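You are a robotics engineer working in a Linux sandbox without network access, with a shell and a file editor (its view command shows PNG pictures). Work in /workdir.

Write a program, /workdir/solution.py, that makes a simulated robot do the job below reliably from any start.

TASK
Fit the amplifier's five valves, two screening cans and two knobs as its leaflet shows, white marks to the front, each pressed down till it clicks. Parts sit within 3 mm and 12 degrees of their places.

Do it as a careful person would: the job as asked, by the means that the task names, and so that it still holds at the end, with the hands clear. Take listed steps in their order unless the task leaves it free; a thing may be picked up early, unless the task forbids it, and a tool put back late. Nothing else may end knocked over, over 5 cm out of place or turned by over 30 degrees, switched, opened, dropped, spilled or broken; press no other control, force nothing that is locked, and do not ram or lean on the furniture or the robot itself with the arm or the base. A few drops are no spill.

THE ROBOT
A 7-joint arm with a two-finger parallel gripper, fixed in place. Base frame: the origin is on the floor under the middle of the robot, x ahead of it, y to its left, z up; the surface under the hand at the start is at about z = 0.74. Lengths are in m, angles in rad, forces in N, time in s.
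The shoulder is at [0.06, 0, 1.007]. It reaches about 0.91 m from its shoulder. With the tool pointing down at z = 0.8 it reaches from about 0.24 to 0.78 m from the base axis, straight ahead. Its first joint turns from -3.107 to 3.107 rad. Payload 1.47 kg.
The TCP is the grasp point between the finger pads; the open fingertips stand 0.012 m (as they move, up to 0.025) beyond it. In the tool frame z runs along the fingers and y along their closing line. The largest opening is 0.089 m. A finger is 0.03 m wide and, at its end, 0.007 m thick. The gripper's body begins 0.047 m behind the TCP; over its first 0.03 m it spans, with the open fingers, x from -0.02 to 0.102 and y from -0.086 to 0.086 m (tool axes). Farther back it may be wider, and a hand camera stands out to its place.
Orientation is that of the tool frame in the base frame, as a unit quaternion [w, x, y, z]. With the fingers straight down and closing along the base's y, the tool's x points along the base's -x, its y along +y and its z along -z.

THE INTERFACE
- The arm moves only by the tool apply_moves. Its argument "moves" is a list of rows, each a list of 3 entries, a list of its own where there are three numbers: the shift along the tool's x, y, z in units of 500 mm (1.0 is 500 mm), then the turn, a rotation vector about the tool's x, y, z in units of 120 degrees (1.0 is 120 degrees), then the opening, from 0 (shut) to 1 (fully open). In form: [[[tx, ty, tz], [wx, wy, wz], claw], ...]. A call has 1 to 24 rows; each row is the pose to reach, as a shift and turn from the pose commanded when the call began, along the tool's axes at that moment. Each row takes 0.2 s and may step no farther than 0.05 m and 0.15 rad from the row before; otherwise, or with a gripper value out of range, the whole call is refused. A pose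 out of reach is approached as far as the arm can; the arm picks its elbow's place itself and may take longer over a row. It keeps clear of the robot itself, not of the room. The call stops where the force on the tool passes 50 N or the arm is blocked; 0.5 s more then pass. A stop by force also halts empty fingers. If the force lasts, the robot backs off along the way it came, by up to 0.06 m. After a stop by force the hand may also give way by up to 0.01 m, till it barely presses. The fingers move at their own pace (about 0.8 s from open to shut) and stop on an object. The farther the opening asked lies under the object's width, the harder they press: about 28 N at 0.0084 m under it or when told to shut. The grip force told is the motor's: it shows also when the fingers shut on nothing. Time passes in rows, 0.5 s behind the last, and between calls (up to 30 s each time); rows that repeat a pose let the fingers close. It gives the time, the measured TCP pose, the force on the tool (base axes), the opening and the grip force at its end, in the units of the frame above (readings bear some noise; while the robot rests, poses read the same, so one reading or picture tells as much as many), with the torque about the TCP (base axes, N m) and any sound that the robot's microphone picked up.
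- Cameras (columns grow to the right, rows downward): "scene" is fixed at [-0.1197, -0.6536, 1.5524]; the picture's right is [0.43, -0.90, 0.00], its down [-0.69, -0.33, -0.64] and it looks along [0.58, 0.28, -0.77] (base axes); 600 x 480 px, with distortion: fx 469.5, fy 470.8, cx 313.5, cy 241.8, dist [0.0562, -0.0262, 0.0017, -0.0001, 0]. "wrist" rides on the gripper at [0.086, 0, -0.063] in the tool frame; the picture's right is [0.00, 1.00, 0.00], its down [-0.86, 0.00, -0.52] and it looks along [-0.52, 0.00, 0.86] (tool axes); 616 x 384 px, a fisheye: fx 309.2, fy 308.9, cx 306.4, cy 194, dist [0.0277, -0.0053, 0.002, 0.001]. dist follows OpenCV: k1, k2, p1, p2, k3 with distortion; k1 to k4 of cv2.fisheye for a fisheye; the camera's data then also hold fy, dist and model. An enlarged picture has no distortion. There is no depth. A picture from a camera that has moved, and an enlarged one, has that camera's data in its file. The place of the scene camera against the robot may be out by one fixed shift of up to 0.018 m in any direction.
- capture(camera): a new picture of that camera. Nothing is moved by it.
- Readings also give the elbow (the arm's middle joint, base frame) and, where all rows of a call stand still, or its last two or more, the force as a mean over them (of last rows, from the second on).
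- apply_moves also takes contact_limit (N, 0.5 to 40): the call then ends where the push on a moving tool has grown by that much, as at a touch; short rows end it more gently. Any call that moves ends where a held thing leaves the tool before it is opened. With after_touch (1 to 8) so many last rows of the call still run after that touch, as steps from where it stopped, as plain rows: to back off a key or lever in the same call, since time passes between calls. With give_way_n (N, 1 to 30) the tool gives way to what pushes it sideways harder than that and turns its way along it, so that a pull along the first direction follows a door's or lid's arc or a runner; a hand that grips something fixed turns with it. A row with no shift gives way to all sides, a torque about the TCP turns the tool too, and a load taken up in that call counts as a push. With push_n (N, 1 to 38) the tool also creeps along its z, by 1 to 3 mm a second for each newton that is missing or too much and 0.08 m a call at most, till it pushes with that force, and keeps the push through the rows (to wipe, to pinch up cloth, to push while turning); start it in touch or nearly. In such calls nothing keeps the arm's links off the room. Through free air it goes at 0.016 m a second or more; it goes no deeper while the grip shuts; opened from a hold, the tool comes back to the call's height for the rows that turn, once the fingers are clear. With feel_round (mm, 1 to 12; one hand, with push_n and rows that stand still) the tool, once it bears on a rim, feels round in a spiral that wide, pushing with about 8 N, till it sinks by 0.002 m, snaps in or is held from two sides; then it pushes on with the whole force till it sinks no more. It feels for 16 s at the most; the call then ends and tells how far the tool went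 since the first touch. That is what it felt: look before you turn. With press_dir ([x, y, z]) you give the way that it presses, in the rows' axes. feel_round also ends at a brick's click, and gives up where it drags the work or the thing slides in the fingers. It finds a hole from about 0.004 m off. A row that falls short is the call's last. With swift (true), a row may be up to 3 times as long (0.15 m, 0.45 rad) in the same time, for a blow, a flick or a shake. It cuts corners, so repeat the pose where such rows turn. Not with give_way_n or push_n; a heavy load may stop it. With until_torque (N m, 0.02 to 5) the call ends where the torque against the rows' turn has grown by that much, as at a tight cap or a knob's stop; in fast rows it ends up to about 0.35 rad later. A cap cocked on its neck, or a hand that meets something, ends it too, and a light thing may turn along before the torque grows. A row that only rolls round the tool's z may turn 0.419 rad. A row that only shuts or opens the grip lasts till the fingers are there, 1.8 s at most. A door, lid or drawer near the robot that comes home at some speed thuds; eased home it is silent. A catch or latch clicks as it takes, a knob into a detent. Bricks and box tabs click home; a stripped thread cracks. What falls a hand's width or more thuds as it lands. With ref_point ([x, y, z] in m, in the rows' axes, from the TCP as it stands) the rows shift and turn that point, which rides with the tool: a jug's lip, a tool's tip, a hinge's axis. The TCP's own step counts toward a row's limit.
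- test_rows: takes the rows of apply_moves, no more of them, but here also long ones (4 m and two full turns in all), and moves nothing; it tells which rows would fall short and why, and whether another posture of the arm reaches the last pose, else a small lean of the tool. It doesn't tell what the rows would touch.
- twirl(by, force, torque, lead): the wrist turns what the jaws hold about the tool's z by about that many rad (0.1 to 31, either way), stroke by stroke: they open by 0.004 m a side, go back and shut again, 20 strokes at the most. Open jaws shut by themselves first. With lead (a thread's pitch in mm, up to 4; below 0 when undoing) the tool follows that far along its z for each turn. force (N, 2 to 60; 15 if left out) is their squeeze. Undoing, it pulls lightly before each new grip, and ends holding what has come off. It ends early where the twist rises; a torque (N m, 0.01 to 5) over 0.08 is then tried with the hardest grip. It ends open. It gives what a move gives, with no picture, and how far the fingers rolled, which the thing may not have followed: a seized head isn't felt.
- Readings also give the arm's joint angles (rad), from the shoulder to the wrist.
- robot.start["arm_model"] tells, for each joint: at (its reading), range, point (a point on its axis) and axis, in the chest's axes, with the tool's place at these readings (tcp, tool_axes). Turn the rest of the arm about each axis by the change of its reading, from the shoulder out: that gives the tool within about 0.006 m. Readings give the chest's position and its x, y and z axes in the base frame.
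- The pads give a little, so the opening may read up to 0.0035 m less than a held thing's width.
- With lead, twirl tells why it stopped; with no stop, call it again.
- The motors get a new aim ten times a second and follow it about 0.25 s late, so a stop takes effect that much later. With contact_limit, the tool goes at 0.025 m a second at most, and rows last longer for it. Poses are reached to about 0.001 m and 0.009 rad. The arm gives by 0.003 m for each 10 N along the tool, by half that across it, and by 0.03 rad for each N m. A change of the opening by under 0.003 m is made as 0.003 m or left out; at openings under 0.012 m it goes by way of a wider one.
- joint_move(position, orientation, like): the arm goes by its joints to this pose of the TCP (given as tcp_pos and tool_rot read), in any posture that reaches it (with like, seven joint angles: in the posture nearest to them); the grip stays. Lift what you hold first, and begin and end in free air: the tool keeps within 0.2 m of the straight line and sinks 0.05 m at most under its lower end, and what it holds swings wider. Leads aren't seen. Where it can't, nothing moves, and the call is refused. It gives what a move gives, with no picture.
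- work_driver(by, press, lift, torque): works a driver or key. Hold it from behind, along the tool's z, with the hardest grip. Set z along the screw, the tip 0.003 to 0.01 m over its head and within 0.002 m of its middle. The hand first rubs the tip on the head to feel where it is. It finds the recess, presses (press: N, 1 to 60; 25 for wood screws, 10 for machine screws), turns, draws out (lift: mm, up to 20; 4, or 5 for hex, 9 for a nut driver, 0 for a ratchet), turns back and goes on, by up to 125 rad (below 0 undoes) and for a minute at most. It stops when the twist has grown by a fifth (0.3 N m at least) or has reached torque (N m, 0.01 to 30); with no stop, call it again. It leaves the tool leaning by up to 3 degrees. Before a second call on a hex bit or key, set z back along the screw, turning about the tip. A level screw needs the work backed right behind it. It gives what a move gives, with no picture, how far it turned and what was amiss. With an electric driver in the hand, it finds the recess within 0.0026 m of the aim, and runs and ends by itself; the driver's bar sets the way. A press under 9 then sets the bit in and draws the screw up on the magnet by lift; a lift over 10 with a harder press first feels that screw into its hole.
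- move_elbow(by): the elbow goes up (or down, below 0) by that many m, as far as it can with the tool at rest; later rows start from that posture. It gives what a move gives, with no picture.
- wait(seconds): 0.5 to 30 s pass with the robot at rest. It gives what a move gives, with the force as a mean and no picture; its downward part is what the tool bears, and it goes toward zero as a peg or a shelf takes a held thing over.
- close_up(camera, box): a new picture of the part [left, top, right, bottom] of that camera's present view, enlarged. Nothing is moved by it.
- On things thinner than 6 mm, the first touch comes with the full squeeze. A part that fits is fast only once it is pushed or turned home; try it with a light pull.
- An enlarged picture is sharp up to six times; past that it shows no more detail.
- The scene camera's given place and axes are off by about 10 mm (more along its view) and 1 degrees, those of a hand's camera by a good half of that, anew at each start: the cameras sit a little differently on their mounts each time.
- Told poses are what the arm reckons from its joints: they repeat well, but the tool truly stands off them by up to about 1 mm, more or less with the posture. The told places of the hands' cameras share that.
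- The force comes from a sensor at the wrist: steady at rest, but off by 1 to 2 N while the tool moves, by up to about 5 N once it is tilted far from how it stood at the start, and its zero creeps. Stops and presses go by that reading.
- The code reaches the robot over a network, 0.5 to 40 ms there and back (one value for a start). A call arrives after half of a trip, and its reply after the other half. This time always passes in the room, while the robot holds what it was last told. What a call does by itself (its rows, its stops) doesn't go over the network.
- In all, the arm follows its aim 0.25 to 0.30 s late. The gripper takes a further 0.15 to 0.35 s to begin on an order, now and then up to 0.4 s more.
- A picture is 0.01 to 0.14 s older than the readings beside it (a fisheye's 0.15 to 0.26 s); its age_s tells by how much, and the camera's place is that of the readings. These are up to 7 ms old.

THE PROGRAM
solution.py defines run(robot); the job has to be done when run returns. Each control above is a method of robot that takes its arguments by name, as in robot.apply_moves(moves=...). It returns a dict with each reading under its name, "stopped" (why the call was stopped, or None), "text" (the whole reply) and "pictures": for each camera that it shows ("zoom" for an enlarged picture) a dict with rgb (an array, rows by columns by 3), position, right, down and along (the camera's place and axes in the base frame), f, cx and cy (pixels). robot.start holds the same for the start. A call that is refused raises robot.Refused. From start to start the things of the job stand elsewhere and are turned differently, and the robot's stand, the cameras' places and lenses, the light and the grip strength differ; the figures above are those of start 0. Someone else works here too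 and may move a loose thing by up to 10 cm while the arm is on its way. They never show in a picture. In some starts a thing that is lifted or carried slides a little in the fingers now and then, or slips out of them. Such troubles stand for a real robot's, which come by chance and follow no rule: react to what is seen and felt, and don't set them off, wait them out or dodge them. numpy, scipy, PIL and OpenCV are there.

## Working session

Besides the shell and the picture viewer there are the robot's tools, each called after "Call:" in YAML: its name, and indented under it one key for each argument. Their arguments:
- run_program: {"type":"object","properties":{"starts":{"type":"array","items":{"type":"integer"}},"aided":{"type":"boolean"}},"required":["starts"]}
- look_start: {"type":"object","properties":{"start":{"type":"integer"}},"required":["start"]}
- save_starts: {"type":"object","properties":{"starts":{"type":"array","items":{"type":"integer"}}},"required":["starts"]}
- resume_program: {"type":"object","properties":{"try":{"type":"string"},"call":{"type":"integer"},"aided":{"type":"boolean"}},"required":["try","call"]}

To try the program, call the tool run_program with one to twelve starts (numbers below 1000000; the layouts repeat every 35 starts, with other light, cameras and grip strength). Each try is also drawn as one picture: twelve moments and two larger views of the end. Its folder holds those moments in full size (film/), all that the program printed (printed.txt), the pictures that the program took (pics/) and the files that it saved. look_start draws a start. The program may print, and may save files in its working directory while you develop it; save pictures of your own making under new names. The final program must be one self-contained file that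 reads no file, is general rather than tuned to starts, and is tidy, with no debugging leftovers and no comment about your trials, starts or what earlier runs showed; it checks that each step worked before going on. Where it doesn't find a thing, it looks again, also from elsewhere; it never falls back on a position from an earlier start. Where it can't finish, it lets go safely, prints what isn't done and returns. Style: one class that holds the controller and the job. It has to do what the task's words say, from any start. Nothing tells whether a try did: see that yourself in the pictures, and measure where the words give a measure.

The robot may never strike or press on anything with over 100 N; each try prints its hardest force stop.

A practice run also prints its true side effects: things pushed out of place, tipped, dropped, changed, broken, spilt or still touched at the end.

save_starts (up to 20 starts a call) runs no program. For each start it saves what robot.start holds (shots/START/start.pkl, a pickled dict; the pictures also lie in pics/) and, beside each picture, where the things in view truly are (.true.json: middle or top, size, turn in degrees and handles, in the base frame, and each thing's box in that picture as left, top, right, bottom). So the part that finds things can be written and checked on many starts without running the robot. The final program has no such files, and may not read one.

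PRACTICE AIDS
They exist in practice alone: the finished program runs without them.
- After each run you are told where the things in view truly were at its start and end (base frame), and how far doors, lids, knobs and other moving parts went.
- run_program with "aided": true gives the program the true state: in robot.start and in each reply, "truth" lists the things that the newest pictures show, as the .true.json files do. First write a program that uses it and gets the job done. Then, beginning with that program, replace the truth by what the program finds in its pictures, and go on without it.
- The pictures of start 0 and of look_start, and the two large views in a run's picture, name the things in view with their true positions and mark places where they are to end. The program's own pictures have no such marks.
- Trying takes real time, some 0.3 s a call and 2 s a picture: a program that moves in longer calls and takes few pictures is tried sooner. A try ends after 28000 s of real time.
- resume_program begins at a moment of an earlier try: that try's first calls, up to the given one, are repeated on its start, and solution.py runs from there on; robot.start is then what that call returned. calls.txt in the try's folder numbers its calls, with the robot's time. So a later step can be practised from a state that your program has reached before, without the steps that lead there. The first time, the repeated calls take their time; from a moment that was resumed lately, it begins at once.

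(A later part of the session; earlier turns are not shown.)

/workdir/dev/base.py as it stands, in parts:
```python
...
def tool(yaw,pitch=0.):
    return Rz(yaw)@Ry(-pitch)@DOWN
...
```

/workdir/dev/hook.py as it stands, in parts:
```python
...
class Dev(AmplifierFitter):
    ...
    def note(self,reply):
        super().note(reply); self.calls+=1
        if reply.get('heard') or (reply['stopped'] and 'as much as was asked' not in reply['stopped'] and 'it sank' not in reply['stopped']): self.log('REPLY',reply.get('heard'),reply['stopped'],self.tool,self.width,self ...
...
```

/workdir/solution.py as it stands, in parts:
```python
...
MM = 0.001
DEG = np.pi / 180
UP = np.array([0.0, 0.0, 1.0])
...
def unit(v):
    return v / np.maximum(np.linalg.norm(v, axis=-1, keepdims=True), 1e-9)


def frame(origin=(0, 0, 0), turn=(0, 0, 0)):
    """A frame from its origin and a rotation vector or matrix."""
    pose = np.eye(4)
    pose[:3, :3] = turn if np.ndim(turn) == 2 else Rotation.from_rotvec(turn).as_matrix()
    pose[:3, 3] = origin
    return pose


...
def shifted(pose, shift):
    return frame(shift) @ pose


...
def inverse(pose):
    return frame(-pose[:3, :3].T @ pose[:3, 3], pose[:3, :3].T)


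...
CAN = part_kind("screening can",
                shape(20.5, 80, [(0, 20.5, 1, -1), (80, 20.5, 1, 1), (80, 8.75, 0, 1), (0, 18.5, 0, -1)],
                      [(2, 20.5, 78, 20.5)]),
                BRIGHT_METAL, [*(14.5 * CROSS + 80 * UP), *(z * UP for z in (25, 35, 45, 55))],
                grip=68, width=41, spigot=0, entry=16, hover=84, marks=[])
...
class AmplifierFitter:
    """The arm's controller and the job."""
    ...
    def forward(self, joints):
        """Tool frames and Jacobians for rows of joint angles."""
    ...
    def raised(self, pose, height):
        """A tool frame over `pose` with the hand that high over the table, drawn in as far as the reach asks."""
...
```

```bash
cd /workdir; cat dev/p4_job.py; cat dev/hook.py dev/build.sh
```

```text
    # ------------------------------------------------------------ finding the parts

    def stances(self, kind, fallen):
        """The ways a part may rest, as frames over a point of the table."""
        upright = [frame((RACK_TOP - TABLE) * UP if kind.spigot else 0 * UP)]
        lying = [frame(kind.radius * UP, (0, 0, turn)) @ frame(turn=(0, -np.pi / 2, 0)) @ frame(-kind.height / 2 * UP)
                 for turn in np.arange(0, 180 if kind is CAN else 360, 10) * DEG]
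        return [upright, lying] if kind is CAN or (fallen and kind.spigot) else [upright]

    def refit(self, kind, pose, views, doubt):
        """Fits a resting part's frame, which may be out by `doubt`: (frame, share of its outline seen)."""
        freedoms = np.diag([doubt, doubt, 0.5 * MM, 0.004, 0.004, 0.1])
        reaches = [reach for reach in (6, 4, 2.5, 1.2, 0.6, 0.4) if reach * MM <= doubt]
        if is_upright(pose):
            return fit_outline(kind, pose, views, freedoms[:5], reaches, 80)
        middle = frame(kind.height / 2 * UP)
        reversed_pose = pose @ middle @ frame(turn=(np.pi, 0, 0)) @ inverse(middle)
        return max((fit_outline(kind, guess, views, freedoms, reaches, 80) for guess in (pose, reversed_pose)),
                   key=lambda fit: fit[1])

    def scan(self, centre, kinds, turns=(35, -35), reach=0.25, fallen=False):
        """Looks at the table round a point and notes the parts that it did not know of."""
        views = []
        for turn in turns:
            headings = heading(self.shoulder - centre) + np.array([turn, 0.6 * turn, 1.4 * turn, 0, 2 * turn]) * DEG
            for pose in self.viewpoints(centre, 0.33, headings, (0, 10, 20, 30), free_sight=False)[:1]:
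                self.travel(pose)
                views.append(self.look(centre, 0.23))
        if views:
            self.note_parts(views, centre, kinds, reach, fallen)

    def note_parts(self, views, centre, kinds, reach, fallen):
        spots = grid(reach, 3 * MM) + [*centre[:2], self.table]
        seen, finds = self.in_sight(spots + 0.03 * UP, views), []
        for kind in kinds:
            for stances in self.stances(kind, fallen):
                allowed = [seen & has_tint(kind, stance, spots, views) for stance in stances]
                finds += [(kind, *self.refit(kind, pose, views, 4 * MM))
                          for pose in likely_frames(kind, stances, spots, allowed, views, 4)]
        for kind, pose, share in sorted(finds, key=lambda find: -find[2]):
            if share > 0.38 and self.clearance(carry(pose, kind.height / 2 * UP)) > 5 * MM:
                self.parts.append(Record(kind=kind, pose=pose, seat=None, share=share))
                if kind.spigot and is_upright(pose):
                    self.racks.append(frame(pose[:3, 3], self.chassis[:3, :3]))

    def in_sight(self, points, views):
        """Whether points lie clear of the chassis and the leaflet, and are not hidden by them from the views."""
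        seen = self.fixed_clearance(points) > 0.015
        for view, share in product(views, np.linspace(0.07, 0.5, 7)):
            seen &= self.fixed_clearance(points + share * (view.pose[:3, 3] - points)) > 0
        return seen

    def survey(self):
        for side in (1, -1):
            self.scan(carry(self.chassis, [0.04, 0.29 * side, TABLE + 0.02]), KINDS)

    def choose(self, seat):
        """The loose part of the seat's kind that is nearest to it; searches the table if none is known."""
        places = [(0.04, 0.29), (0.04, -0.29), (0.24, 0), (0.24, 0.3), (0.24, -0.3), (0, 0.48), (0, -0.48)]
        for place, turns in [(None, None), *product(places, [(55, -15)]), *product(places, [(15, -55)])]:
            if place:
                self.scan(carry(self.chassis, [*place, TABLE + 0.02]), [seat.kind], turns, fallen=True)
            loose = [part for part in self.parts if part.kind is seat.kind and not part.seat]
            if loose:
                return min(loose, key=lambda part: np.linalg.norm(middle_of(part) - carry(self.chassis, seat.place))
                           + (part.share < 0.5))
        raise Setback(f"no {seat.kind.name} was found")

    def forget(self, part):
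        self.parts = [other for other in self.parts if other is not part]

    def lose(self, part):
        """Drops a part that is not where it was from the list, and looks for it round there."""
        self.forget(part)
        self.scan(middle_of(part) * [1, 1, 0] + (self.table + 0.02) * UP, [part.kind], reach=0.18, fallen=True)
        raise Setback(f"the {part.kind.name} was not where it had been")

    def inspect(self, part):
        """Measures a part from near, and turns its frame to its white mark."""
        kind, views, used = part.kind, [], []
        home = heading(self.shoulder - middle_of(part))
        for turn in (35, -35, 105, -105, 150):
            headings = home + (turn + np.array([0, 15, -15, 30, -30, 45])) * DEG
            for pose in self.viewpoints(middle_of(part), 0.2, headings, ignore=[part])[:1]:
                self.travel(pose)
                views.append(self.look(middle_of(part), 0.065))
                used.append(heading(views[-1].pose[:3, 3] - middle_of(part)))
            if len(views) < 2:
                continue
            part.pose, share = self.refit(kind, part.pose, views, 6 * MM)
            if share < 0.4:
                self.lose(part)
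            if not kind.marks or not is_upright(part.pose):
                return
            mark = find_mark(kind, part.pose, views)
            if mark is not None:
                part.pose = part.pose @ spun(mark)
                return
        if len(views) < 2:
            raise Setback(f"the {kind.name} cannot be looked at")
        unseen = max(np.arange(0, 360, 5) * DEG, key=lambda angle: abs(wrap(angle - np.array(used))).min())
        part.pose = part.pose @ spun(unseen - heading(part.pose[:3, 0]))

    # ------------------------------------------------------------ planning

    def grasps(self, part):
        """Tool frames in the part's frame, the likeliest first."""
        kind, height = part.kind, part.kind.grip
        if not is_upright(part.pose):
            top, height = heading(part.pose[2, :3]) / DEG, 0.7 * kind.height
            choices = [(abs(roll) + abs(lean - 45) / 2, top + roll + 90 - 90 * side, side * lean)
                       for roll in (0, 15, -15, 30, -30) for lean in range(35, 140, 10) for side in (1, -1)]
        elif kind is KNOB:
            choices = [(abs(lean) + 60 * np.sin(spin * DEG) ** 2, spin, lean)
                       for spin in (15, -15, 165, -165, 45, -45, 135, -135, 90, -90) for lean in LEANS]
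        else:
            choices = [(abs(lean) + abs(spin) / 20, spin, lean) for spin in range(-180, 180, 15) for lean in LEANS]
        hand, found = hand_points(kind.width), []
        for _, spin, lean in sorted(choices):
            grasp = frame(height * UP) @ hand_frame(spin * DEG, lean * DEG)
            tool = part.pose @ grasp
            back = max(self.table + 4 * MM - carry(tool, hand)[:, 2].min(), 0) / max(-tool[2, 2], 0.1)
            if back < (3 if kind is KNOB else 14) * MM:
                found.append(grasp @ frame(-back * UP))
        return np.array(found)

    def plan(self, part, goals, final):
        """The first grasp and goal of a part that the arm can serve without touching anything, or None.

        At a final goal the camera has to look from the front, where it sees the marks.
        """
        kind, goals, grasps = part.kind, np.array(goals).reshape(-1, 4, 4), self.grasps(part)
        hand = np.vstack([hand_points(kind.width), hand_points(kind.width + OPEN_MARGIN)])

        def reached(tools, lift):
            return np.all([self.postures(poses)[1] for poses in (
                tools, frame(lift * UP) @ tools, tools @ frame(-APPROACH * UP))], 0)

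        def free(tool, gap):
            points = carry(tool, hand)
            return points[:, 2].min() > self.table + 2 * MM and self.clearance(points, [part]).min() > gap

        grasps = grasps[reached(part.pose @ grasps, 0.05)]
        for gap, grasp in product((10 * MM, 3 * MM), grasps):
            facing = (goals @ grasp)[:, :3, 0] @ self.chassis[:3, 0] / np.linalg.norm(grasp[:2, 0])
            fitting = goals[facing > np.cos(50 * DEG)] if final else goals
            if len(fitting) and free(part.pose @ grasp, gap):
                for goal in fitting[reached(fitting @ grasp, kind.hover)]:
                    if free(goal @ grasp, gap):
                        return grasp, goal
        return None

    def plan_fitting(self, part, seat):
        turns = [0] if seat.kind.marks else np.arange(0, 360, 15) * DEG
        goals = [self.chassis @ frame(seat.place, (0, 0, turn)) for turn in turns]
        return self.plan(part, goals, final=True) if is_upright(part.pose) else None

    def free_spots(self, part):
        """Points where a part can be set down: an empty rack hole for a valve, else the table before the chassis."""
        others = [middle_of(other) for other in self.parts if other is not part]
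        if part.kind.spigot:
            spots, room = [rack[:3, 3] for rack in self.racks], 0.04
        else:
            spots, room = carry(self.chassis, [[x, y, TABLE] for x in (0.17, 0.21) for y in np.linspace(-0.2, 0.2, 9)]), 0.1
        spots = [spot for spot in spots if all(np.linalg.norm((spot - other)[:2]) > room for other in others)]
        if part.kind.spigot:
            return sorted(spots, key=lambda spot: np.linalg.norm(spot - middle_of(part)))
        return sorted(spots, key=lambda spot: abs(np.linalg.norm((spot - self.shoulder)[:2]) - 0.42))[:4]

    def plan_relay(self, part):
        """A grasp and a place for a part that cannot be fitted as it is: upright and facing the front if possible."""
        spots, turns = self.free_spots(part), np.arange(0, 360, 15) * DEG
        axis, front = part.pose[:3, 2], self.chassis[:3, 0]
        stood = frame(turn=unit(np.cross(axis, UP)) * np.arccos(np.clip(axis[2], -1, 1))) @ frame(turn=part.pose[:3, :3])
        upright = [frame(spot, (0, 0, turn)) @ stood for spot in spots for turn in turns]
        if is_upright(part.pose) and part.kind.marks:
            tiers = [[goal for goal in upright if goal[:3, 0] @ front > np.cos(off * DEG)] for off in (25, 70, 120)]
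        else:
            tiers = [upright]
        if not is_upright(part.pose):
            spots = self.free_spots(Record(kind=CAN, pose=part.pose))
            lying = np.array([frame(spot, (0, 0, turn)) @ shifted(part.pose, -middle_of(part) * [1, 1, 0] - self.table * UP)
                              for spot in spots for turn in turns]).reshape(-1, 4, 4)
            raising = frame(0.7 * part.kind.height * UP) @ hand_frame(heading(part.pose[2, :3]), 50 * DEG)
            handy = self.postures(lying @ raising)[1] & self.postures(lying @ raising @ frame(-0.1 * UP))[1]
            tiers += [[goal for goal in lying[handy] if abs(goal[:3, 2] @ front) < 0.8], list(lying[handy]), list(lying)]
        for goals in tiers:
            if goals and (plan := self.plan(part, goals, final=False)):
                return plan
        raise Setback(f"the {part.kind.name} cannot be reached")

    # ------------------------------------------------------------ handling

    def pick(self, part, grasp):
        """Takes a part, following it with the camera till the fingers hold it."""
        kind = part.kind
        self.opening = kind.width + OPEN_MARGIN
        self.travel(part.pose @ grasp @ frame(-APPROACH * UP))
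        view = self.look(middle_of(part), 0.065)
        pose, share = self.refit(kind, part.pose, [view], 4 * MM)
        if share < 0.35 or pose[:3, 2] @ part.pose[:3, 2] < 0.9:
            self.lose(part)
        part.pose = pose
        self.settle(pose @ grasp @ frame(-APPROACH * UP), [0, 0, 0])
        if self.feel(pose @ grasp):
            self.let_go()
            self.lose(part)
        self.settle(pose @ grasp, [0, 0, 0])
        self.set_opening(0)
        if not kind.width - 6 * MM < self.width < kind.width + 9 * MM:
            self.let_go(kind)
            self.lose(part)
        self.held, part.in_hand = part, inverse(self.tool) @ pose
        self.measure_held(resting=True)

    def look_at_held(self):
        return self.look(carry(self.tool @ self.held.in_hand, [0, 0, 0.1 * self.held.kind.height]), 0.055)

    def measure_held(self, resting=False):
        """Measures how the part sits in the fingers, and returns the picture."""
        self.check_hold()
        part, view = self.held, self.look_at_held()
        kind, pose = part.kind, self.tool @ part.in_hand
        closing = self.tool[:3, 1]
        sideways = unit(np.cross(closing, UP))

        def fit(guess, aside, across, down, pivot):
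            shifts = MM * np.array([aside * sideways, across * closing, down * UP])
            turns = DEG * np.array([pivot * closing, 0.5 * np.cross(closing, pose[:3, 2])])
            return fit_outline(kind, guess, [view], np.block([[shifts, 0 * shifts], [0 * turns, turns]]))

        if resting:
            fitted, share = max((fit(shifted(pose, k * 3 * MM * sideways), 2, 2, 0.3, 1) for k in (0, 1, -1)),
                                key=lambda found: found[1])
        else:
            fitted, share = fit(pose, 0.3, 1, 0.3, 0.3)
            if share < part.clarity - 0.08:
                stances = [self.tool @ frame(turn=(0, pivot * DEG, 0)) @ part.in_hand for pivot in range(-24, 25, 3)]
                spots = grid(22 * MM, MM) @ [sideways, UP, closing] - 8 * MM * UP
                guesses = likely_frames(kind, stances, spots, [abs(spots @ sideways) < 14 * MM] * len(stances), [view], 5)
                slid = max((fit(guess, 2, 1, 2, 2) for guess in [pose, *guesses]), key=lambda found: found[1])
                if slid[1] > share + 0.05:
                    fitted, share = slid
        part.clarity = share if resting else max(share, part.clarity - 0.05)
        if share > 0.3:
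            mark = find_mark(kind, fitted, [view]) if kind.marks and is_upright(fitted) else None
            part.in_hand = inverse(self.tool) @ fitted @ spun(mark or 0)
        self.debug('held', resting, share, inverse(pose) @ self.tool @ part.in_hand, pose, view, kind, fitted)
        return view

    def locate(self, view, goal, landmark):
        """Corrects a goal frame by what the picture shows of its socket, shaft or rack hole."""
        if landmark == "pins":
            pixels = pin_holes(view, goal, 4 * MM)
            if pixels is None:
                return goal
            fit = least_squares(lambda x: (project(view, carry(goal, PIN_RING) + [*x, 0]) - pixels).ravel(), [0, 0], x_scale=MM)
            return shifted(goal, [*fit.x, 0])
        if landmark == "tick":
            shift = find_tick(view, goal)
            return goal if shift is None else shifted(goal, shift)
        if landmark is None:
            return goal
        doubt = 8 * MM if landmark is RACK_HOLE else 2 * MM
        view = masked(view, carry(self.tool, self.held_points()))
        spots = grid(1.5 * doubt, doubt / 4) + goal[:3, 3]
        guess = [*likely_frames(landmark, [frame(turn=goal[:3, :3])], spots, [np.ones(spots.shape[:2], bool)], [view], 1), goal][0]
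        fitted, share = fit_outline(landmark, guess, [view], np.diag([doubt, doubt, 0.2 * MM, 0, 0, 0])[:3])
        self.debug('landmark', '', share, inverse(goal) @ fitted, view, landmark, fitted)
        return fitted if share > 0.3 else goal

    def lower(self, goal, landmark, entry):
        """Brings the held part over a goal and feels it down to there; returns the goal as measured."""
        part = self.held
        kind = part.kind

        def over(aim, height):
            return shifted(aim, height * UP) @ inverse(part.in_hand)

        def settle_over(aim, height):
            self.settle(over(aim, height), carry(part.in_hand, -kind.spigot * UP))

        def height_left():
            self.check_hold()
            return (self.tool @ part.in_hand)[2, 3] - goal[2, 3]

        self.travel(over(goal, kind.hover))
        for turn, reach in ((0, 4), (0, 6), (6, 6), (-6, 8)):
            for _ in range(3):
                goal = self.locate(self.measure_held(), goal, landmark)
                change = np.linalg.norm((over(goal, kind.hover) - self.tool)[:3, 3])
                self.debug('goal', landmark, change, goal)
                if change < 4 * MM:
                    break
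                settle_over(goal, kind.hover)
            aim = goal @ spun(turn * DEG * is_upright(goal))
            if kind.hover > entry + 0.05:
                settle_over(aim, kind.hover)
                self.feel(over(aim, entry + 8 * MM))
            if height_left() < entry + 0.03:
                settle_over(aim, entry + 5 * MM)
                self.feel(over(aim, -6 * MM))
            self.debug('hop', (0, 0, turn), height_left(), inverse(aim) @ self.tool @ part.in_hand)
            if entry and 4 * MM < height_left() < entry + 6 * MM:
                self.send(np.zeros((3, 3)), push_n=8, feel_round=reach, press_dir=(-self.tool[2, :3]).tolist())
                self.ease_off()
                self.debug('hop', (9, 9, 9), height_left(), inverse(aim) @ self.tool @ part.in_hand)
            if height_left() < entry / 2 + 4 * MM:
                self.measure_held()
                off = inverse(goal) @ self.tool @ part.in_hand
                self.debug('off', off)
                if height_left() < 5 * MM and np.linalg.norm(off[:3, 3]) < 8 * MM and off[2, 2] > np.cos(8 * DEG):
                    return goal
            self.move(shifted(self.tool, (kind.hover - height_left()) * UP))
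        raise Setback(f"the {kind.name} did not go down into its place")

    def nudge(self, shift):
        """Shifts the commanded pose, in the base axes."""
        return self.send([shift @ self.tool[:3, :3]])

    def press(self, most):
        """Presses straight down in small steps till it clicks or slides, and eases off; True if it clicked."""
        start = self.tool[2, 3]
        for _ in range(16):
            load = self.force - self.free_force
            if self.clicked() or load[2] > most or start - self.tool[2, 3] > 5 * MM:
                break
            if not self.nudge(np.r_[np.clip(0.25 * load[:2], -1, 1), -2.5] * MM):
                break
            self.debug('press', 0, self.tool[2, 3], self.force)
        self.ease_off()
        self.debug('eased', self.tool[2, 3], self.force)
        return self.clicked()

    def ease_off(self):
        """Takes back the push, stopping short of a pull."""
        for _ in range(6):
            load = self.force - self.free_force
            if load[2] < 3:
                break
            self.nudge(load * [0.2, 0.2, 0.36] * MM)

    def clicked(self):
        heard = re.findall("snap|click|pop", " ".join(self.sounds))
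        return bool(heard) and heard[-1] != "pop"

    def let_go(self, kind=None):
        """Opens the fingers and draws the hand back."""
        if self.held:
            kind, self.held.pose = self.held.kind, self.tool @ self.held.in_hand
        self.held = None
        if kind:
            self.set_opening(kind.width + OPEN_MARGIN)
        self.move(self.tool @ frame(-APPROACH * UP))

    def put_down(self, goal):
        """Sets the held part on the table, or a valve in a rack hole."""
        spigot = self.held.kind.spigot * is_upright(goal)
        self.lower(goal, RACK_HOLE if spigot else None, spigot)
        self.let_go()

    def press_from_above(self, part):
        """Presses on a part's top with the shut fingers; True if it clicked."""
        top = carry(part.pose, part.kind.height * UP)
        hand, front = hand_points(0), heading(self.chassis[:3, 0])
        for lean, spin in product((0, 8, 16), (25, -25, 50, -50, 75, -75)):
            pose = frame(top) @ hand_frame(front + spin * DEG, lean * DEG) @ frame(-fingertip(0) * UP)
            if self.postures([pose, shifted(pose, 0.03 * UP)])[1].all() and self.clearance(carry(pose, hand), [part]).min() > 3 * MM:
                self.set_opening(0)
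                self.travel(shifted(pose, 0.012 * UP))
                self.settle(shifted(pose, 0.012 * UP), [0, 0, 0])
                clicked = self.feel(shifted(pose, -0.008 * UP)) and self.press(42)
                self.move(shifted(pose, 0.03 * UP))
                return clicked
        return False

    # ------------------------------------------------------------ the job

    def fetch(self, seat):
        """Picks up a part for a seat, standing it up or turning it first if need be; returns its goal."""
        part = self.choose(seat)
        for _ in range(5):
            self.inspect(part)
            plan = self.plan_fitting(part, seat)
            grasp, goal = plan or self.plan_relay(part)
            self.debug('plan', bool(plan), grasp, goal)
            self.pick(part, grasp)
            if plan:
                return goal
            self.put_down(goal)
        raise Setback(f"the {part.kind.name} could not be set up for fitting")

    def fit(self, seat):
        """Fits a part to a seat; True once it has clicked."""
        if not seat.part:
            goal = self.lower(self.fetch(seat), seat.landmark, seat.kind.entry)
            seat.part, self.held.seat = self.held, seat
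            clicked = self.press(26)
            self.let_go()
            seat.part.pose = goal
            if clicked:
                return True
        return self.press_from_above(seat.part)

    def recover(self):
        """Gets the hand empty after a setback, and looks for a part that has slipped out of it."""
        part = self.held
        if part and self.width > 0.5 * part.kind.width:
            try:
                self.put_down(part.pose)
                return
            except Setback:
                self.let_go()
        if part:
            self.held = None
            self.forget(part)
            self.set_opening(MAX_OPENING)
            self.scan(self.tool[:3, 3] * [1, 1, 0] + (self.table + 0.02) * UP, [part.kind], fallen=True)

    def run(self):
        self.find_chassis()
        self.calibrate()
        self.survey()
        for seat in seats():
            for _ in range(5):
                try:
                    seat.done = self.fit(seat)
                    if seat.done:
                        break
                except Setback as trouble:
                    print(trouble)
                    self.recover()
            if not seat.done:
                print("NOT DONE", seat.kind.name)
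                break
        self.move(self.raised(self.tool, 0.2)[0])


import time, pickle
np.set_printoptions(suppress=True,precision=2,linewidth=200)
def fmt(a):
    if isinstance(a,np.ndarray) and a.shape==(4,4): return f'[{(a[:3,3]*1e3).round(1)} {(rotation_vector(a)/DEG).round(1)}]'
    if isinstance(a,Record): return getattr(a,'name','shape')
    if isinstance(a,(float,np.floating)): return f'{a:.4f}'
    return str(a)
class Dev(AmplifierFitter):
    n=0; calls=0; test_feel=True
    def log(self,*a):
        with open('log.txt','a') as f: print(f'{self.reply["clock"]:.0f}s c{self.calls}',*[fmt(x) for x in a],file=f)
    def note(self,reply):
        super().note(reply); self.calls+=1
        if reply.get('heard') or (reply['stopped'] and 'as much as was asked' not in reply['stopped'] and 'it sank' not in reply['stopped']): self.log('REPLY',reply.get('heard'),reply['stopped'],self.tool,self.width,self.force)
    def picture(self,camera,box):
        self.calls+=1
        return super().picture(camera,box)
    def debug(self,*a):
        if a[0] in('held','landmark','refit'):
            view,kind,pose=a[-3:]; a=a[:-3]; self.n+=1
            if a[0]=='held':
                pickle.dump(dict(rgb=cv2.imencode('.png',view.rgb.astype(np.uint8))[1],view={k:getattr(view,k) for k in ('f','centre','pose','tool','width')},kind=kind.name,prior=a[-1],fitted=pose,resting=a[1]),open(f'd{self.n:03d}.pkl','wb')); a=a[:-1]
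            im=np.ascontiguousarray(255*(view.rgb/255)**0.7*(0.6+0.4*open_field(view)[...,None]),np.float32)
            px,n,s=outline_pixels(kind,pose[None,:3,3],pose[None,:3,2],view,72)
            for p in px[0][s[0]]: cv2.circle(im,(int(p[0]*16),int(p[1]*16)),20,(0,255,0),-1,cv2.LINE_AA,4)
            cv2.imwrite(f'd{self.n:03d}_{a[0]}.jpg',im[...,::-1].astype(np.uint8)); a+=(f'd{self.n}',self.width)
        if a[0]=='goal': a=a[:3]+(inverse(self.chassis)@a[3],)
        if a[0]=='press': self.pr=getattr(self,'pr','')+f' {a[2]*1e3:.1f}:{a[3][2]:.0f}/{np.hypot(*a[3][:2]):.0f}'; return
        if a[0]=='eased': a=a+(self.pr,); self.pr=''
        self.log(*a)
    def refit(self,kind,pose,views,doubt):
        r=super().refit(kind,pose,views,doubt)
        if views[0].f>700: self.debug('refit',kind,r[1],inverse(pose)@r[0],views[-1],kind,r[0])
        return r
    def survey(self):
        self.log('chassis',self.chassis,'cam',self.camera_error)
        super().survey()
        for p in self.parts: self.log('part',p.kind,p.pose,p.share)
    def fit(self,seat):
        self.log('=== FIT',seat.kind,seat.place*1e3)
        try: return super().fit(seat)
        except Setback as e: self.log('SETBACK',e); raise
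def run(robot):
    Dev(robot).run()
cd /workdir/dev; cat p1_geom.py p2_vis.py p3_ctrl.py p4_job.py ${1:-hook.py} > ../solution.py; python -m py_compile ../solution.py
```

```bash
cd /workdir; tail -12 runs/017_start13/log.txt; tail -20 runs/017_start13/printed.txt; tail -4 runs/017_start13/calls.txt | cut -c1-600; echo ------; tail -8 runs/017_start26/log.txt; tail -4 runs/017_start26/calls.txt | cut -c1-600; python -c "
import pickle
s=pickle.load(open('shots/0/start.pkl','rb')); print(s['arm_model'])"
```

```text
318s c241 held False 0.9001 [[-0.3 -0.5  0.2] [ 0.   0.1 -0.1]] d24 0.0264
318s c241 goal pins 0.0013 [[ 12.7 119.9   0. ] [0. 0. 0.]]
325s c247 hop (0, 0, 0) 0.0011 [[-0.5  0.1  1.1] [ 0.1 -0.4  0.1]]
325s c248 held False 0.9078 [[-0.2  0.1  0.1] [-0.1 -0.  -0.2]] d25 0.0264
325s c248 off [[-0.6  0.1  1.2] [ 0.  -0.4 -0.1]]
331s c256 REPLY snap None [[ 587.7 -290.2  851.8] [  46.9 -173.4    0.2]] 0.0264 [-3.   0.8 24.2]
334s c261 eased 0.8517 [ 2.9 -2.   1.5]  852.9:3/1 852.8:7/2 852.8:10/2 852.7:14/2 852.7:16/2 852.7:20/4 852.6:23/4 851.8:24/3
337s c263 === FIT screening can [  12. -120.  -16.]
351s c271 refit screening can 0.8385 [[0.6 0.3 0.6] [ 0.4 -0.1 -0. ]] d26 0.0492
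351s c271 plan False [[11.3 -0.  61.3] [  -0. -115.   -0.]] [[ 390.9 -271.2  740.5] [-0.  0. 64.]]
355s c275 refit screening can 0.9173 [[-0.2  0.1 -0.1] [-0.2  0.1  0. ]] d27 0.0634
370s c288 held True 0.8694 [[ 0.4 -0.6 -0. ] [-0.1  0.  -0. ]] d28 0.0409
  File "solution.py", line 1129, in fetch
    self.put_down(goal)
    ~~~~~~~~~~~~~^^^^^^
  File "solution.py", line 1098, in put_down
    self.lower(goal, RACK_HOLE if spigot else None, spigot)
    ~~~~~~~~~~^^^^^^^^^^^^^^^^^^^^^^^^^^^^^^^^^^^^^^^^^^^^^
  File "solution.py", line 1026, in lower
    self.travel(over(goal, kind.hover))
    ~~~~~~~~~~~^^^^^^^^^^^^^^^^^^^^^^^^
  File "solution.py", line 637, in travel
    self.note(self.robot.joint_move(position=end[:3, 3].tolist(), like=last.tolist(),
              ~~~~~~~~~~~~~~~~~~~~~^^^^^^^^^^^^^^^^^^^^^^^^^^^^^^^^^^^^^^^^^^^^^^^^^^
                                    orientation=np.roll(Rotation.from_matrix(end[:3, :3]).as_quat(), 1).tolist()))
                                    ^^^^^^^^^^^^^^^^^^^^^^^^^^^^^^^^^^^^^^^^^^^^^^^^^^^^^^^^^^^^^^^^^^^^^^^^^^^^^
    return self._answer()
           ~~~~~~~~~~~~^^
Refused: it found no way there; nothing moved
285 368.4 s apply_moves
286 370.2 s apply_moves
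287 370.2 s close_up
288 372.1 s apply_moves
------
339s c254 off [[-0.7 -0.4  1.2] [-0.2  0.2 -0.1]]
344s c261 REPLY snap None [[587.8 159.3 852.2] [-48.  172.6   1.1]] 0.0264 [-3.  -1.2 24.1]
346s c264 eased 0.8522 [5.3 1.5 2.4]  853.4:4/2 853.4:10/5 853.3:12/4 853.3:16/5 853.2:18/3 853.1:23/5 852.2:24/3
351s c266 === FIT screening can [  12. -120.  -16.]
364s c274 refit screening can 0.7821 [[-0.3  0.   0.6] [ 0.2  0.  -0. ]] d25 0.0491
364s c274 plan True [[ 0.  0. 68.] [-79.2 137.1  16.8]] [[588.6 400.1 786.6] [  0.   0. -90.]]
373s c278 refit screening can 0.9451 [[ 0.  -0.6 -1.5] [-0.2 -0.   0. ]] d26 0.0632
389s c291 held True 0.8987 [[0.7 1.1 0.2] [-0.1 -0.1  0. ]] d27 0.0408
288 386.3 s apply_moves
289 388.6 s apply_moves
290 388.6 s close_up
291 390.4 s apply_moves
{'at': [-0.66567, 0.0281, -0.05969, 1.80083, 0.0014, 1.31301, 2.41641], 'range': [[-3.05433, 3.05433], [-2.02458, 2.05949], [-3.05433, 3.05433], [-0.05236, 3.15905], [-3.05433, 3.05433], [-1.65806, 3.10669], [-3.05433, 3.05433]], 'point': [[0.06, 0.0, 0.0], [0.06, 0.0, 0.0], [0.0665, -0.0051, 0.2929], [0.1057, -0.0399, 0.2914], [0.3683, -0.2727, 0.2789], [0.3683, -0.2727, 0.2789], [0.4251, -0.3232, 0.1819]], 'axis': [[0.0, 0.0, 1.0], [0.6176, 0.7865, 0.0], [0.0221, -0.0173, 0.9996], [0.6634, 0.7483, -0.0017], [0.7232, -0.6417, -0.2553], [0.6637, 0.748, -0.0004], [-0.0005, 0.0, -1.0]], 'slides': [False, False, False, False, False, False, False], 'tcp': [0.425, -0.3232, 0.0321], 'tool_axes': [[-1.0, 0.0005, 0.0005], [0.0005, 1.0, 0.0], [-0.0005, 0.0, -1.0]]}
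```

View /workdir/start0/pics/000_scene.png

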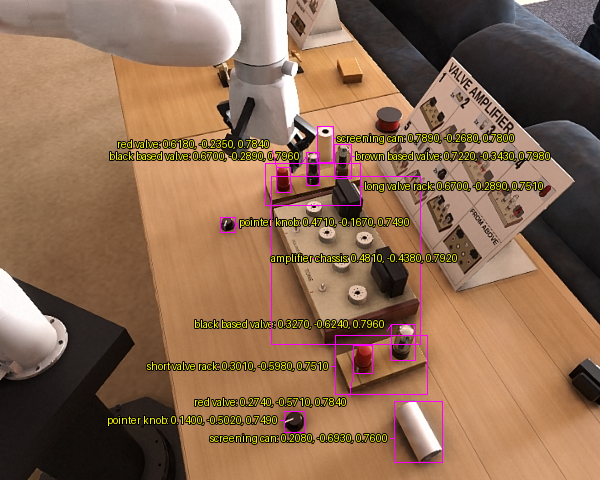

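```bash
cd /workdir; grep -E "chassis|part " runs/017_start13/log.txt | head -12; grep -E "chassis|part " runs/017_start26/log.txt | head -12; cat > dev/probe.py <<'EOF'
import numpy as np
def run(robot):
    s=robot.start
    print({k:s[k] for k in s if k not in('pictures','text','arm_model')})
EOF
cp solution.py /tmp/sol_dev.py; cp dev/probe.py solution.py
```

```text
22s c23 chassis [[ 600.7 -171.   802.5] [  -0.    -0.  -179.9]] cam [[-3.3  3.4 -0.2] [-0.  -0.   0.2]]
56s c35 part screening can [[ 638.8 -539.7  760.3] [-74.2 -66.1 -74.1]] 0.8197
56s c35 part knob [[ 438.2 -396.4  740.2] [ 0. -0.  0.]] 0.7692
56s c35 part black valve [[ 620.8 -399.9  762.1] [-0.1 -0.   0. ]] 0.7628
56s c35 part red valve [[ 545.9 -403.8  762.4] [-0.1 -0.   0. ]] 0.6282
56s c35 part brown valve [[632.3  72.  762.1] [-0.1  0.   0. ]] 0.7491
56s c35 part black valve [[557.4  65.5 762.5] [-0.  -0.1  0. ]] 0.7427
56s c35 part screening can [[643.2 194.8 760.7] [ -8.9 -89.8  -8.9]] 0.7380
56s c35 part knob [[463.7 172.6 740.4] [ 0. -0.  0.]] 0.7282
56s c35 part red valve [[482.7  59.1 762.3] [ 0.1 -0.1  0. ]] 0.6446
29s c23 chassis [[600.7 280.1 802.6] [  -0.   -0. -180.]] cam [[ 5.7 -4.8 -0.4] [ 0.2 -0.3 -0.4]]
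60s c35 part screening can [[463.7  30.1 741. ] [-0.  -0.1  0. ]] 0.8874
60s c35 part black valve [[735.4   4.  762.7] [-0.1 -0.1  0. ]] 0.8106
60s c35 part knob [[522.9 -99.2 740.9] [ 0. -0.  0.]] 0.7660
60s c35 part red valve [[660.9  15.  762.6] [0.1 0.1 0. ]] 0.7469
60s c35 part screening can [[586.3 619.  740.7] [ 0. -0.  0.]] 0.8552
60s c35 part black valve [[513.4 510.2 762.8] [-0. -0.  0.]] 0.8500
60s c35 part brown valve [[588.2 509.  762.5] [-0.  0.  0.]] 0.7728
60s c35 part knob [[361.  566.2 740.7] [-0.  -0.1  0. ]] 0.7621
60s c35 part red valve [[438.3 511.3 762.6] [-0.   0.1  0. ]] 0.6801
```

Call:
resume_program:
  try: "017_start13"
  call: 288

```text
start 13: the program ran to its end; ended at 372 s after 0 calls; force stops 0; side effects: va can1 is still touched; picture: runs/018_start13/film.png
truly, at the start (base frame, m): brown based valve middle [0.631, 0.073, 0.798], turned -65.0 degrees; black based valve middle [0.556, 0.066, 0.796], turned -35.0 degrees; black based valve middle [0.62, -0.399, 0.796], turned -137.0 degrees; red valve middle [0.545, -0.403, 0.784], turned -52.0 degrees; red valve middle [0.481, 0.06, 0.784], turned -120.0 degrees; screening can middle [0.603, 0.204, 0.76], turned -11.0 degrees; screening can middle [0.642, -0.499, 0.76], turned -97.0 degrees; pointer knob middle [0.462, 0.174, 0.749], turned -120.0 degrees; pointer knob middle [0.437, -0.397, 0.749], turned -2.0 degrees; short valve rack middle [0.582, -0.401, 0.751], turned -87.0 degrees; amplifier chassis middle [0.6, -0.17, 0.792], turned -90.0 degrees
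truly, at the end (base frame, m): brown based valve middle [0.656, -0.17, 0.838], turned -90.0 degrees; black based valve middle [0.588, -0.13, 0.836], turned -90.0 degrees; black based valve middle [0.588, -0.21, 0.836], turned -90.0 degrees; red valve middle [0.588, -0.29, 0.824], turned -90.0 degrees; red valve middle [0.588, -0.05, 0.824], turned -90.0 degrees; screening can middle [0.602, 0.203, 0.95], turned 87.0 degrees; screening can middle [0.642, -0.499, 0.76], turned -97.0 degrees; pointer knob middle [0.462, 0.174, 0.749], turned -120.0 degrees; pointer knob middle [0.437, -0.397, 0.749], turned -2.0 degrees; long valve rack middle [0.556, 0.066, 0.751], turned -85.0 degrees; spool of wire middle [0.91, 0.23, 0.76], turned -90.0 degrees; amplifier chassis middle [0.6, -0.17, 0.792], turned -90.0 degrees; cream rudder middle [0.54, 0.591, 0.771], turned 90.0 degrees; leeboard middle [0.595, 0.604, 0.771], turned 0.0 degrees; steering wheel middle [0.65, 0.608, 0.79], turned -90.0 degrees
{'stopped': None, 'clock': 372.1, 'tcp_pos': [0.5821, 0.2069, 0.9625], 'tool_rot': [0.215, 0.096, 0.972, -0.02], 'force': [-0.9, -1.1, 0.2], 'wrist_torque': [0.16, -0.09, 0.09], 'gripper_width': 0.0409, 'gripper_force': 27.7, 'joint angles': [0.353, 0.094, 0.094, 2.066, -0.429, 0.668, -2.203], 'elbow': [0.1331, 0.0321, 1.2941], "joints allow a turn about the tool's z of": [5.236, -0.873], 'chest position': [-0.0001, 0.0002, 1.0069], 'chest axes': [[1.0, 0.0, 0.0], [0.0, 1.0, 0.0], [0.0, 0.0, 1.0]]}
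```

Call:
resume_program:
  try: "017_start26"
  call: 291

```text
start 26: the program ran to its end; ended at 390 s after 0 calls; force stops 0; side effects: va can1 is still touched; picture: runs/019_start26/film.png
truly, at the start (base frame, m): brown based valve middle [0.588, 0.509, 0.798], turned -71.0 degrees; black based valve middle [0.513, 0.51, 0.796], turned -41.0 degrees; black based valve middle [0.735, 0.003, 0.796], turned -148.0 degrees; red valve middle [0.661, 0.014, 0.784], turned -63.0 degrees; red valve middle [0.438, 0.511, 0.784], turned -126.0 degrees; screening can middle [0.586, 0.618, 0.78], turned -99.0 degrees; screening can middle [0.463, 0.03, 0.78], turned -53.0 degrees; pointer knob middle [0.361, 0.567, 0.749], turned 177.0 degrees; pointer knob middle [0.522, -0.101, 0.749], turned -9.0 degrees
truly, at the end (base frame, m): brown based valve middle [0.656, 0.28, 0.838], turned -90.0 degrees; black based valve middle [0.588, 0.32, 0.836], turned -90.0 degrees; black based valve middle [0.588, 0.24, 0.836], turned -89.0 degrees; red valve middle [0.588, 0.4, 0.824], turned -89.0 degrees; screening can middle [0.576, 0.607, 0.931], turned -99.0 degrees; screening can middle [0.463, 0.03, 0.78], turned -53.0 degrees; pointer knob middle [0.361, 0.567, 0.749], turned 177.0 degrees; long valve rack middle [0.513, 0.51, 0.751], turned -91.0 degrees; amplifier chassis middle [0.6, 0.28, 0.792], turned -90.0 degrees; spool of wire middle [0.91, 0.68, 0.76], turned -90.0 degrees
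{'stopped': None, 'clock': 390.4, 'tcp_pos': [0.5758, 0.6062, 0.9589], 'tool_rot': [0.18, -0.489, 0.847, 0.105], 'force': [-0.6, -0.9, 0.4], 'wrist_torque': [0.1, -0.07, 0.0], 'gripper_width': 0.0408, 'gripper_force': 27.5, 'joint angles': [0.86, 1.044, -0.049, 0.621, 0.143, 1.068, 2.896], 'elbow': [0.2441, 0.2102, 1.1091], "joints allow a turn about the tool's z of": [0.175, -6.109], 'chest position': [0.0002, 0.0001, 1.0071], 'chest axes': [[1.0, 0.0, 0.0], [0.0, 1.0, 0.0], [0.0, 0.0, 1.0]]}
```

```bash
cd /workdir; cp /tmp/sol_dev.py solution.py; cat > dev/t11.py <<'EOF'
import sys,pickle; sys.path.insert(0,'/workdir')
from solution import *
np.set_printoptions(suppress=True,precision=3,linewidth=200)
s=pickle.load(open('shots/0/start.pkl','rb'))
A=AmplifierFitter(Record(start=s))
def F(p,r): return frame(np.array(p)*MM,np.array(r)*DEG)
for j0,chs,goal,grasp in [([0.353, 0.094, 0.094, 2.066, -0.429, 0.668, -2.203],None,F([390.9,-271.2,740.5],[0,0,64]),F([11.3,0,61.3],[0,-115,0])),
  ([0.86, 1.044, -0.049, 0.621, 0.143, 1.068, 2.896],None,F([588.6,400.1,786.6],[0,0,-90]),F([0,0,68],[-79.2,137.1,16.8]))]:
    A.held=Record(kind=CAN,in_hand=inverse(grasp)); A.width=0.041; A.opening=0
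    for h in (0.15,0.19,0.24):
        end,last=A.raised(shifted(goal,0.084*UP)@grasp,h)
        print(h,end[:3,3],last)
        path=A.forward(np.linspace(j0,last,13))[0]
        p=path[:,:3,3]; d=unit(p[-1]-p[0]); off=(p-p[0])-np.outer((p-p[0])@d,d)
        print(' off',np.linalg.norm(off,axis=1).max(),'sink',min(p[0,2],p[-1,2])-p[:,2].min(), 'rise',p[:,2].max())
EOF
python dev/t11.py
```

```text
0.15 [ 0.396 -0.261  0.951] [-0.153  0.108  0.     2.245 -1.057  1.463  2.392]
 off 0.06254852480379379 sink 0.03554810930904262 rise 0.9633809112128637
0.19 [ 0.396 -0.261  0.991] [-0.145  0.036  0.     2.217 -1.045  1.518  2.308]
 off 0.06354009402726257 sink 0.027587149095807062 rise 0.9912999999999998
0.24 [ 0.396 -0.261  1.041] [-0.134 -0.036  0.     2.163 -1.037  1.589  2.204]
 off 0.06566604699986094 sink 0.009629962512984092 rise 1.0413
0.15 [0.589 0.4   0.958] [ 0.774  0.592  0.     1.317 -0.443  1.153 -1.678]
 off 0.01168852384907339 sink 0.005279590759629582 rise 0.9586946161968021
0.19 [0.589 0.4   0.998] [ 0.78   0.58   0.     1.226 -0.427  1.248 -1.72 ]
 off 0.009139831584569286 sink 0.0 rise 0.9980000000000002
0.24 [0.589 0.4   1.048] [ 0.787  0.593  0.     1.067 -0.412  1.384 -1.774]
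 off 0.006363513870023817 sink 0.0 rise 1.048
```

```bash
cd /workdir; cat > dev/hook_probe.py <<'EOF'


import pickle
np.set_printoptions(suppress=True,precision=3,linewidth=200)
def run(robot):
    s=pickle.load(open('/workdir/shots/0/start.pkl','rb')) if False else None
    model={'at': [-0.66567, 0.0281, -0.05969, 1.80083, 0.0014, 1.31301, 2.41641], 'range': [[-3.05433, 3.05433], [-2.02458, 2.05949], [-3.05433, 3.05433], [-0.05236, 3.15905], [-3.05433, 3.05433], [-1.65806, 3.10669], [-3.05433, 3.05433]], 'point': [[0.06, 0.0, 0.0], [0.06, 0.0, 0.0], [0.0665, -0.0051, 0.2929], [0.1057, -0.0399, 0.2914], [0.3683, -0.2727, 0.2789], [0.3683, -0.2727, 0.2789], [0.4251, -0.3232, 0.1819]], 'axis': [[0.0, 0.0, 1.0], [0.6176, 0.7865, 0.0], [0.0221, -0.0173, 0.9996], [0.6634, 0.7483, -0.0017], [0.7232, -0.6417, -0.2553], [0.6637, 0.748, -0.0004], [-0.0005, 0.0, -1.0]], 'tcp': [0.425, -0.3232, 0.0321], 'tool_axes': [[-1.0, 0.0005, 0.0005], [0.0005, 1.0, 0.0], [-0.0005, 0.0, -1.0]]}
    robot.start.setdefault('arm_model',model)
    A=AmplifierFitter(robot)
    j0=A.joints.copy()
    last=np.array([0.774,0.592,0.,1.317,-0.443,1.153,-1.678]) if j0[6]>0 else np.array([-0.153,0.108,0.,2.245,-1.057,1.463,2.392])
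    def go(j):
        end=A.forward(j[None])[0][0]
        try:
            A.note(robot.joint_move(position=end[:3,3].tolist(),like=j.tolist(),orientation=np.roll(Rotation.from_matrix(end[:3,:3]).as_quat(),1).tolist()))
            print('ok',j,A.joints,A.reply['clock'],A.reply['text'][:200].replace('\n',' | ')); return True
        except robot.Refused as e:
            print('refused',j,e); return False
    for s in (1,0.9,0.8,0.7,0.6,0.5,0.3):
        if go(j0+s*(last-j0)): break
    go(last)
    for s in (1,0.9,0.8,0.7,0.6,0.5,0.3):
        if go(last+s*(j0-last)): break
EOF
sh dev/build.sh hook_probe.py
```

```text
(no output)
```

Call:
resume_program:
  try: "017_start13"
  call: 288

```text
start 13: the program ran to its end; ended at 384 s after 6 calls; force stops 0; side effects: va can1 is still touched; picture: runs/020_start13/film.png
truly, at the start (base frame, m): brown based valve middle [0.631, 0.073, 0.798], turned -65.0 degrees; black based valve middle [0.556, 0.066, 0.796], turned -35.0 degrees; black based valve middle [0.62, -0.399, 0.796], turned -137.0 degrees; red valve middle [0.545, -0.403, 0.784], turned -52.0 degrees; red valve middle [0.481, 0.06, 0.784], turned -120.0 degrees; screening can middle [0.603, 0.204, 0.76], turned -11.0 degrees; screening can middle [0.642, -0.499, 0.76], turned -97.0 degrees; pointer knob middle [0.462, 0.174, 0.749], turned -120.0 degrees; pointer knob middle [0.437, -0.397, 0.749], turned -2.0 degrees; short valve rack middle [0.582, -0.401, 0.751], turned -87.0 degrees; amplifier chassis middle [0.6, -0.17, 0.792], turned -90.0 degrees
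truly, at the end (base frame, m): brown based valve middle [0.656, -0.17, 0.838], turned -90.0 degrees; black based valve middle [0.588, -0.13, 0.836], turned -90.0 degrees; black based valve middle [0.588, -0.21, 0.836], turned -90.0 degrees; red valve middle [0.588, -0.29, 0.824], turned -90.0 degrees; red valve middle [0.588, -0.05, 0.824], turned -90.0 degrees; screening can middle [0.583, 0.085, 0.921], turned -148.0 degrees; screening can middle [0.642, -0.499, 0.76], turned -97.0 degrees; pointer knob middle [0.462, 0.174, 0.749], turned -120.0 degrees; pointer knob middle [0.437, -0.397, 0.749], turned -2.0 degrees; long valve rack middle [0.556, 0.066, 0.751], turned -85.0 degrees; amplifier chassis middle [0.6, -0.17, 0.792], turned -90.0 degrees; spool of wire middle [0.91, 0.23, 0.76], turned -90.0 degrees
refused [-0.153  0.108  0.     2.245 -1.057  1.463  2.392] it found no way there; nothing moved
ok [-0.102  0.107  0.009  2.227 -0.994  1.384  1.932] [-0.115  0.108  0.023  2.224 -0.995  1.388  1.93 ] 377.6 clock: 377.6 | tcp_pos: [0.4266, -0.2267, 0.9389] | tool_rot: [0.456, 0.632, -0.599, 0.185] | force: [1.4, 1.6, -2.0] | wrist_torque: [-0.33, 0.2, -0.08] | gripper_width: 0.0409 | gripper_force: 27.9 | joint angles
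ok [-0.153  0.108  0.     2.245 -1.057  1.463  2.392] [-0.129  0.108 -0.024  2.243 -1.054  1.464  2.388] 378.9 clock: 378.9 | tcp_pos: [0.3956, -0.2609, 0.952] | tool_rot: [-0.456, -0.447, 0.715, -0.284] | force: [1.5, 1.7, -2.3] | wrist_torque: [-0.36, 0.24, -0.09] | gripper_width: 0.0409 | gripper_force: 27.7 | joint angl
refused [ 0.353  0.094  0.094  2.066 -0.429  0.668 -2.203] it found no way there; nothing moved
refused [ 0.302  0.095  0.085  2.084 -0.492  0.748 -1.743] it found no way there; nothing moved
ok [ 0.252  0.097  0.075  2.102 -0.555  0.827 -1.284] [ 0.23   0.096  0.099  2.105 -0.565  0.824 -1.276] 384.0 clock: 384.0 | tcp_pos: [0.5733, 0.1026, 0.9337] | tool_rot: [0.213, 0.541, 0.813, -0.046] | force: [-0.6, -0.1, -0.7] | wrist_torque: [0.01, -0.09, 0.02] | gripper_width: 0.0409 | gripper_force: 27.7 | joint angle
```

Call:
resume_program:
  try: "017_start26"
  call: 291

```text
start 26: the program ran to its end; ended at 391 s after 9 calls; force stops 0; side effects: va can1 is still touched; picture: runs/021_start26/film.png
truly, at the start (base frame, m): brown based valve middle [0.588, 0.509, 0.798], turned -71.0 degrees; black based valve middle [0.513, 0.51, 0.796], turned -41.0 degrees; black based valve middle [0.735, 0.003, 0.796], turned -148.0 degrees; red valve middle [0.661, 0.014, 0.784], turned -63.0 degrees; red valve middle [0.438, 0.511, 0.784], turned -126.0 degrees; screening can middle [0.586, 0.618, 0.78], turned -99.0 degrees; screening can middle [0.463, 0.03, 0.78], turned -53.0 degrees; pointer knob middle [0.361, 0.567, 0.749], turned 177.0 degrees; pointer knob middle [0.522, -0.101, 0.749], turned -9.0 degrees
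truly, at the end (base frame, m): brown based valve middle [0.656, 0.28, 0.838], turned -90.0 degrees; black based valve middle [0.588, 0.32, 0.836], turned -90.0 degrees; black based valve middle [0.588, 0.24, 0.836], turned -89.0 degrees; red valve middle [0.588, 0.4, 0.824], turned -89.0 degrees; screening can middle [0.577, 0.607, 0.931], turned -99.0 degrees; screening can middle [0.463, 0.03, 0.78], turned -53.0 degrees; pointer knob middle [0.361, 0.567, 0.749], turned 177.0 degrees; long valve rack middle [0.513, 0.51, 0.751], turned -91.0 degrees; amplifier chassis middle [0.6, 0.28, 0.792], turned -90.0 degrees; spool of wire middle [0.91, 0.68, 0.76], turned -90.0 degrees
refused [ 0.774  0.592  0.     1.317 -0.443  1.153 -1.678] it found no way there; nothing moved
refused [ 0.783  0.637 -0.005  1.247 -0.384  1.145 -1.221] it found no way there; nothing moved
refused [ 0.791  0.682 -0.01   1.178 -0.326  1.136 -0.763] it found no way there; nothing moved
refused [ 0.8    0.728 -0.015  1.108 -0.267  1.127 -0.306] it found no way there; nothing moved
refused [ 0.808  0.773 -0.02   1.039 -0.209  1.119  0.152] it found no way there; nothing moved
refused [ 0.817  0.818 -0.025  0.969 -0.15   1.111  0.609] it found no way there; nothing moved
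refused [ 0.834  0.908 -0.034  0.83  -0.033  1.094  1.524] it found no way there; nothing moved
refused [ 0.774  0.592  0.     1.317 -0.443  1.153 -1.678] it found no way there; nothing moved
ok [ 0.86   1.044 -0.049  0.621  0.143  1.068  2.896] [ 0.859  1.045 -0.047  0.616  0.143  1.072  2.894] 391.3 clock: 391.3 | tcp_pos: [0.5767, 0.6058, 0.9593] | tool_rot: [0.18, -0.489, 0.847, 0.105] | force: [-0.4, -0.8, 0.6] | wrist_torque: [0.07, -0.04, 0.01] | gripper_width: 0.0408 | gripper_force: 27.5 | joint angles:
```

```bash
cd /workdir; python - <<'EOF'
s=open('dev/hook_probe.py').read()
i=s.index("    for s in (1,0.9")
s=s[:i]+'''    def back(): go(j0)
    for d in (-0.3,-0.7,-1.4,-3.0):
        print('j7',d)
        if go(j0+[0,0,0,0,0,0,d]): back()
    print('no j7')
    j=last.copy(); j[6]=j0[6]
    if go(j):
        go(last); go(j); back()
    print('higher')
    up=j0+[0,-0.2,0,0,0,0.2,0]
    if go(up):
        print(A.tool[:3,3])
        go(last+[0,-0.2,0,0,0,0.2,0])
'''
s=s.replace(",A.reply['text'][:200].replace('\\n',' | ')","")
open('dev/hook_probe.py','w').write(s)
EOF
sh dev/build.sh hook_probe.py
```

```text
(no output)
```

Call:
resume_program:
  try: "017_start26"
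  call: 291

```text
start 26: the program ran to its end; ended at 401 s after 12 calls; force stops 0; side effects: va can1 is still touched; picture: runs/022_start26/film.png
truly, at the start (base frame, m): brown based valve middle [0.588, 0.509, 0.798], turned -71.0 degrees; black based valve middle [0.513, 0.51, 0.796], turned -41.0 degrees; black based valve middle [0.735, 0.003, 0.796], turned -148.0 degrees; red valve middle [0.661, 0.014, 0.784], turned -63.0 degrees; red valve middle [0.438, 0.511, 0.784], turned -126.0 degrees; screening can middle [0.586, 0.618, 0.78], turned -99.0 degrees; screening can middle [0.463, 0.03, 0.78], turned -53.0 degrees; pointer knob middle [0.361, 0.567, 0.749], turned 177.0 degrees; pointer knob middle [0.522, -0.101, 0.749], turned -9.0 degrees
truly, at the end (base frame, m): brown based valve middle [0.656, 0.28, 0.838], turned -90.0 degrees; black based valve middle [0.588, 0.32, 0.836], turned -90.0 degrees; black based valve middle [0.588, 0.24, 0.836], turned -89.0 degrees; red valve middle [0.588, 0.16, 0.824], turned -90.0 degrees; red valve middle [0.588, 0.4, 0.824], turned -89.0 degrees; screening can middle [0.546, 0.578, 1.051], turned -97.0 degrees; screening can middle [0.463, 0.03, 0.78], turned -53.0 degrees; pointer knob middle [0.361, 0.567, 0.749], turned 177.0 degrees; pointer knob middle [0.522, -0.101, 0.749], turned -9.0 degrees; long valve rack middle [0.513, 0.51, 0.751], turned -91.0 degrees; amplifier chassis middle [0.6, 0.28, 0.792], turned -90.0 degrees
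j7 -0.3
ok [ 0.86   1.044 -0.049  0.621  0.143  1.068  2.596] [ 0.846  1.035 -0.01   0.637  0.108  1.058  2.608] 391.5
ok [ 0.86   1.044 -0.049  0.621  0.143  1.068  2.896] [ 0.86   1.051 -0.054  0.607  0.145  1.077  2.896] 392.6
j7 -0.7
ok [ 0.86   1.044 -0.049  0.621  0.143  1.068  2.196] [0.833 1.047 0.033 0.614 0.061 1.07  2.22 ] 394.1
ok [ 0.86   1.044 -0.049  0.621  0.143  1.068  2.896] [ 0.862  1.051 -0.059  0.607  0.155  1.075  2.89 ] 395.6
j7 -1.4
refused [ 0.86   1.044 -0.049  0.621  0.143  1.068  1.496] it found no way there; nothing moved
j7 -3.0
refused [ 0.86   1.044 -0.049  0.621  0.143  1.068 -0.104] it found no way there; nothing moved
no j7
ok [ 0.774  0.592  0.     1.317 -0.443  1.153  2.896] [ 0.78   0.588 -0.012  1.323 -0.431  1.145  2.885] 397.2
refused [ 0.774  0.592  0.     1.317 -0.443  1.153 -1.678] it found no way there; nothing moved
ok [ 0.774  0.592  0.     1.317 -0.443  1.153  2.896] [ 0.78   0.588 -0.014  1.321 -0.429  1.145  2.885] 397.9
ok [ 0.86   1.044 -0.049  0.621  0.143  1.068  2.896] [ 0.864  1.049 -0.056  0.614  0.141  1.072  2.902] 399.5
higher
ok [ 0.86   0.844 -0.049  0.621  0.143  1.268  2.896] [ 0.862  0.836 -0.052  0.644  0.147  1.255  2.892] 401.3
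[0.546 0.578 1.079]
refused [ 0.774  0.392  0.     1.317 -0.443  1.353 -1.678] it found no way there; nothing moved
```

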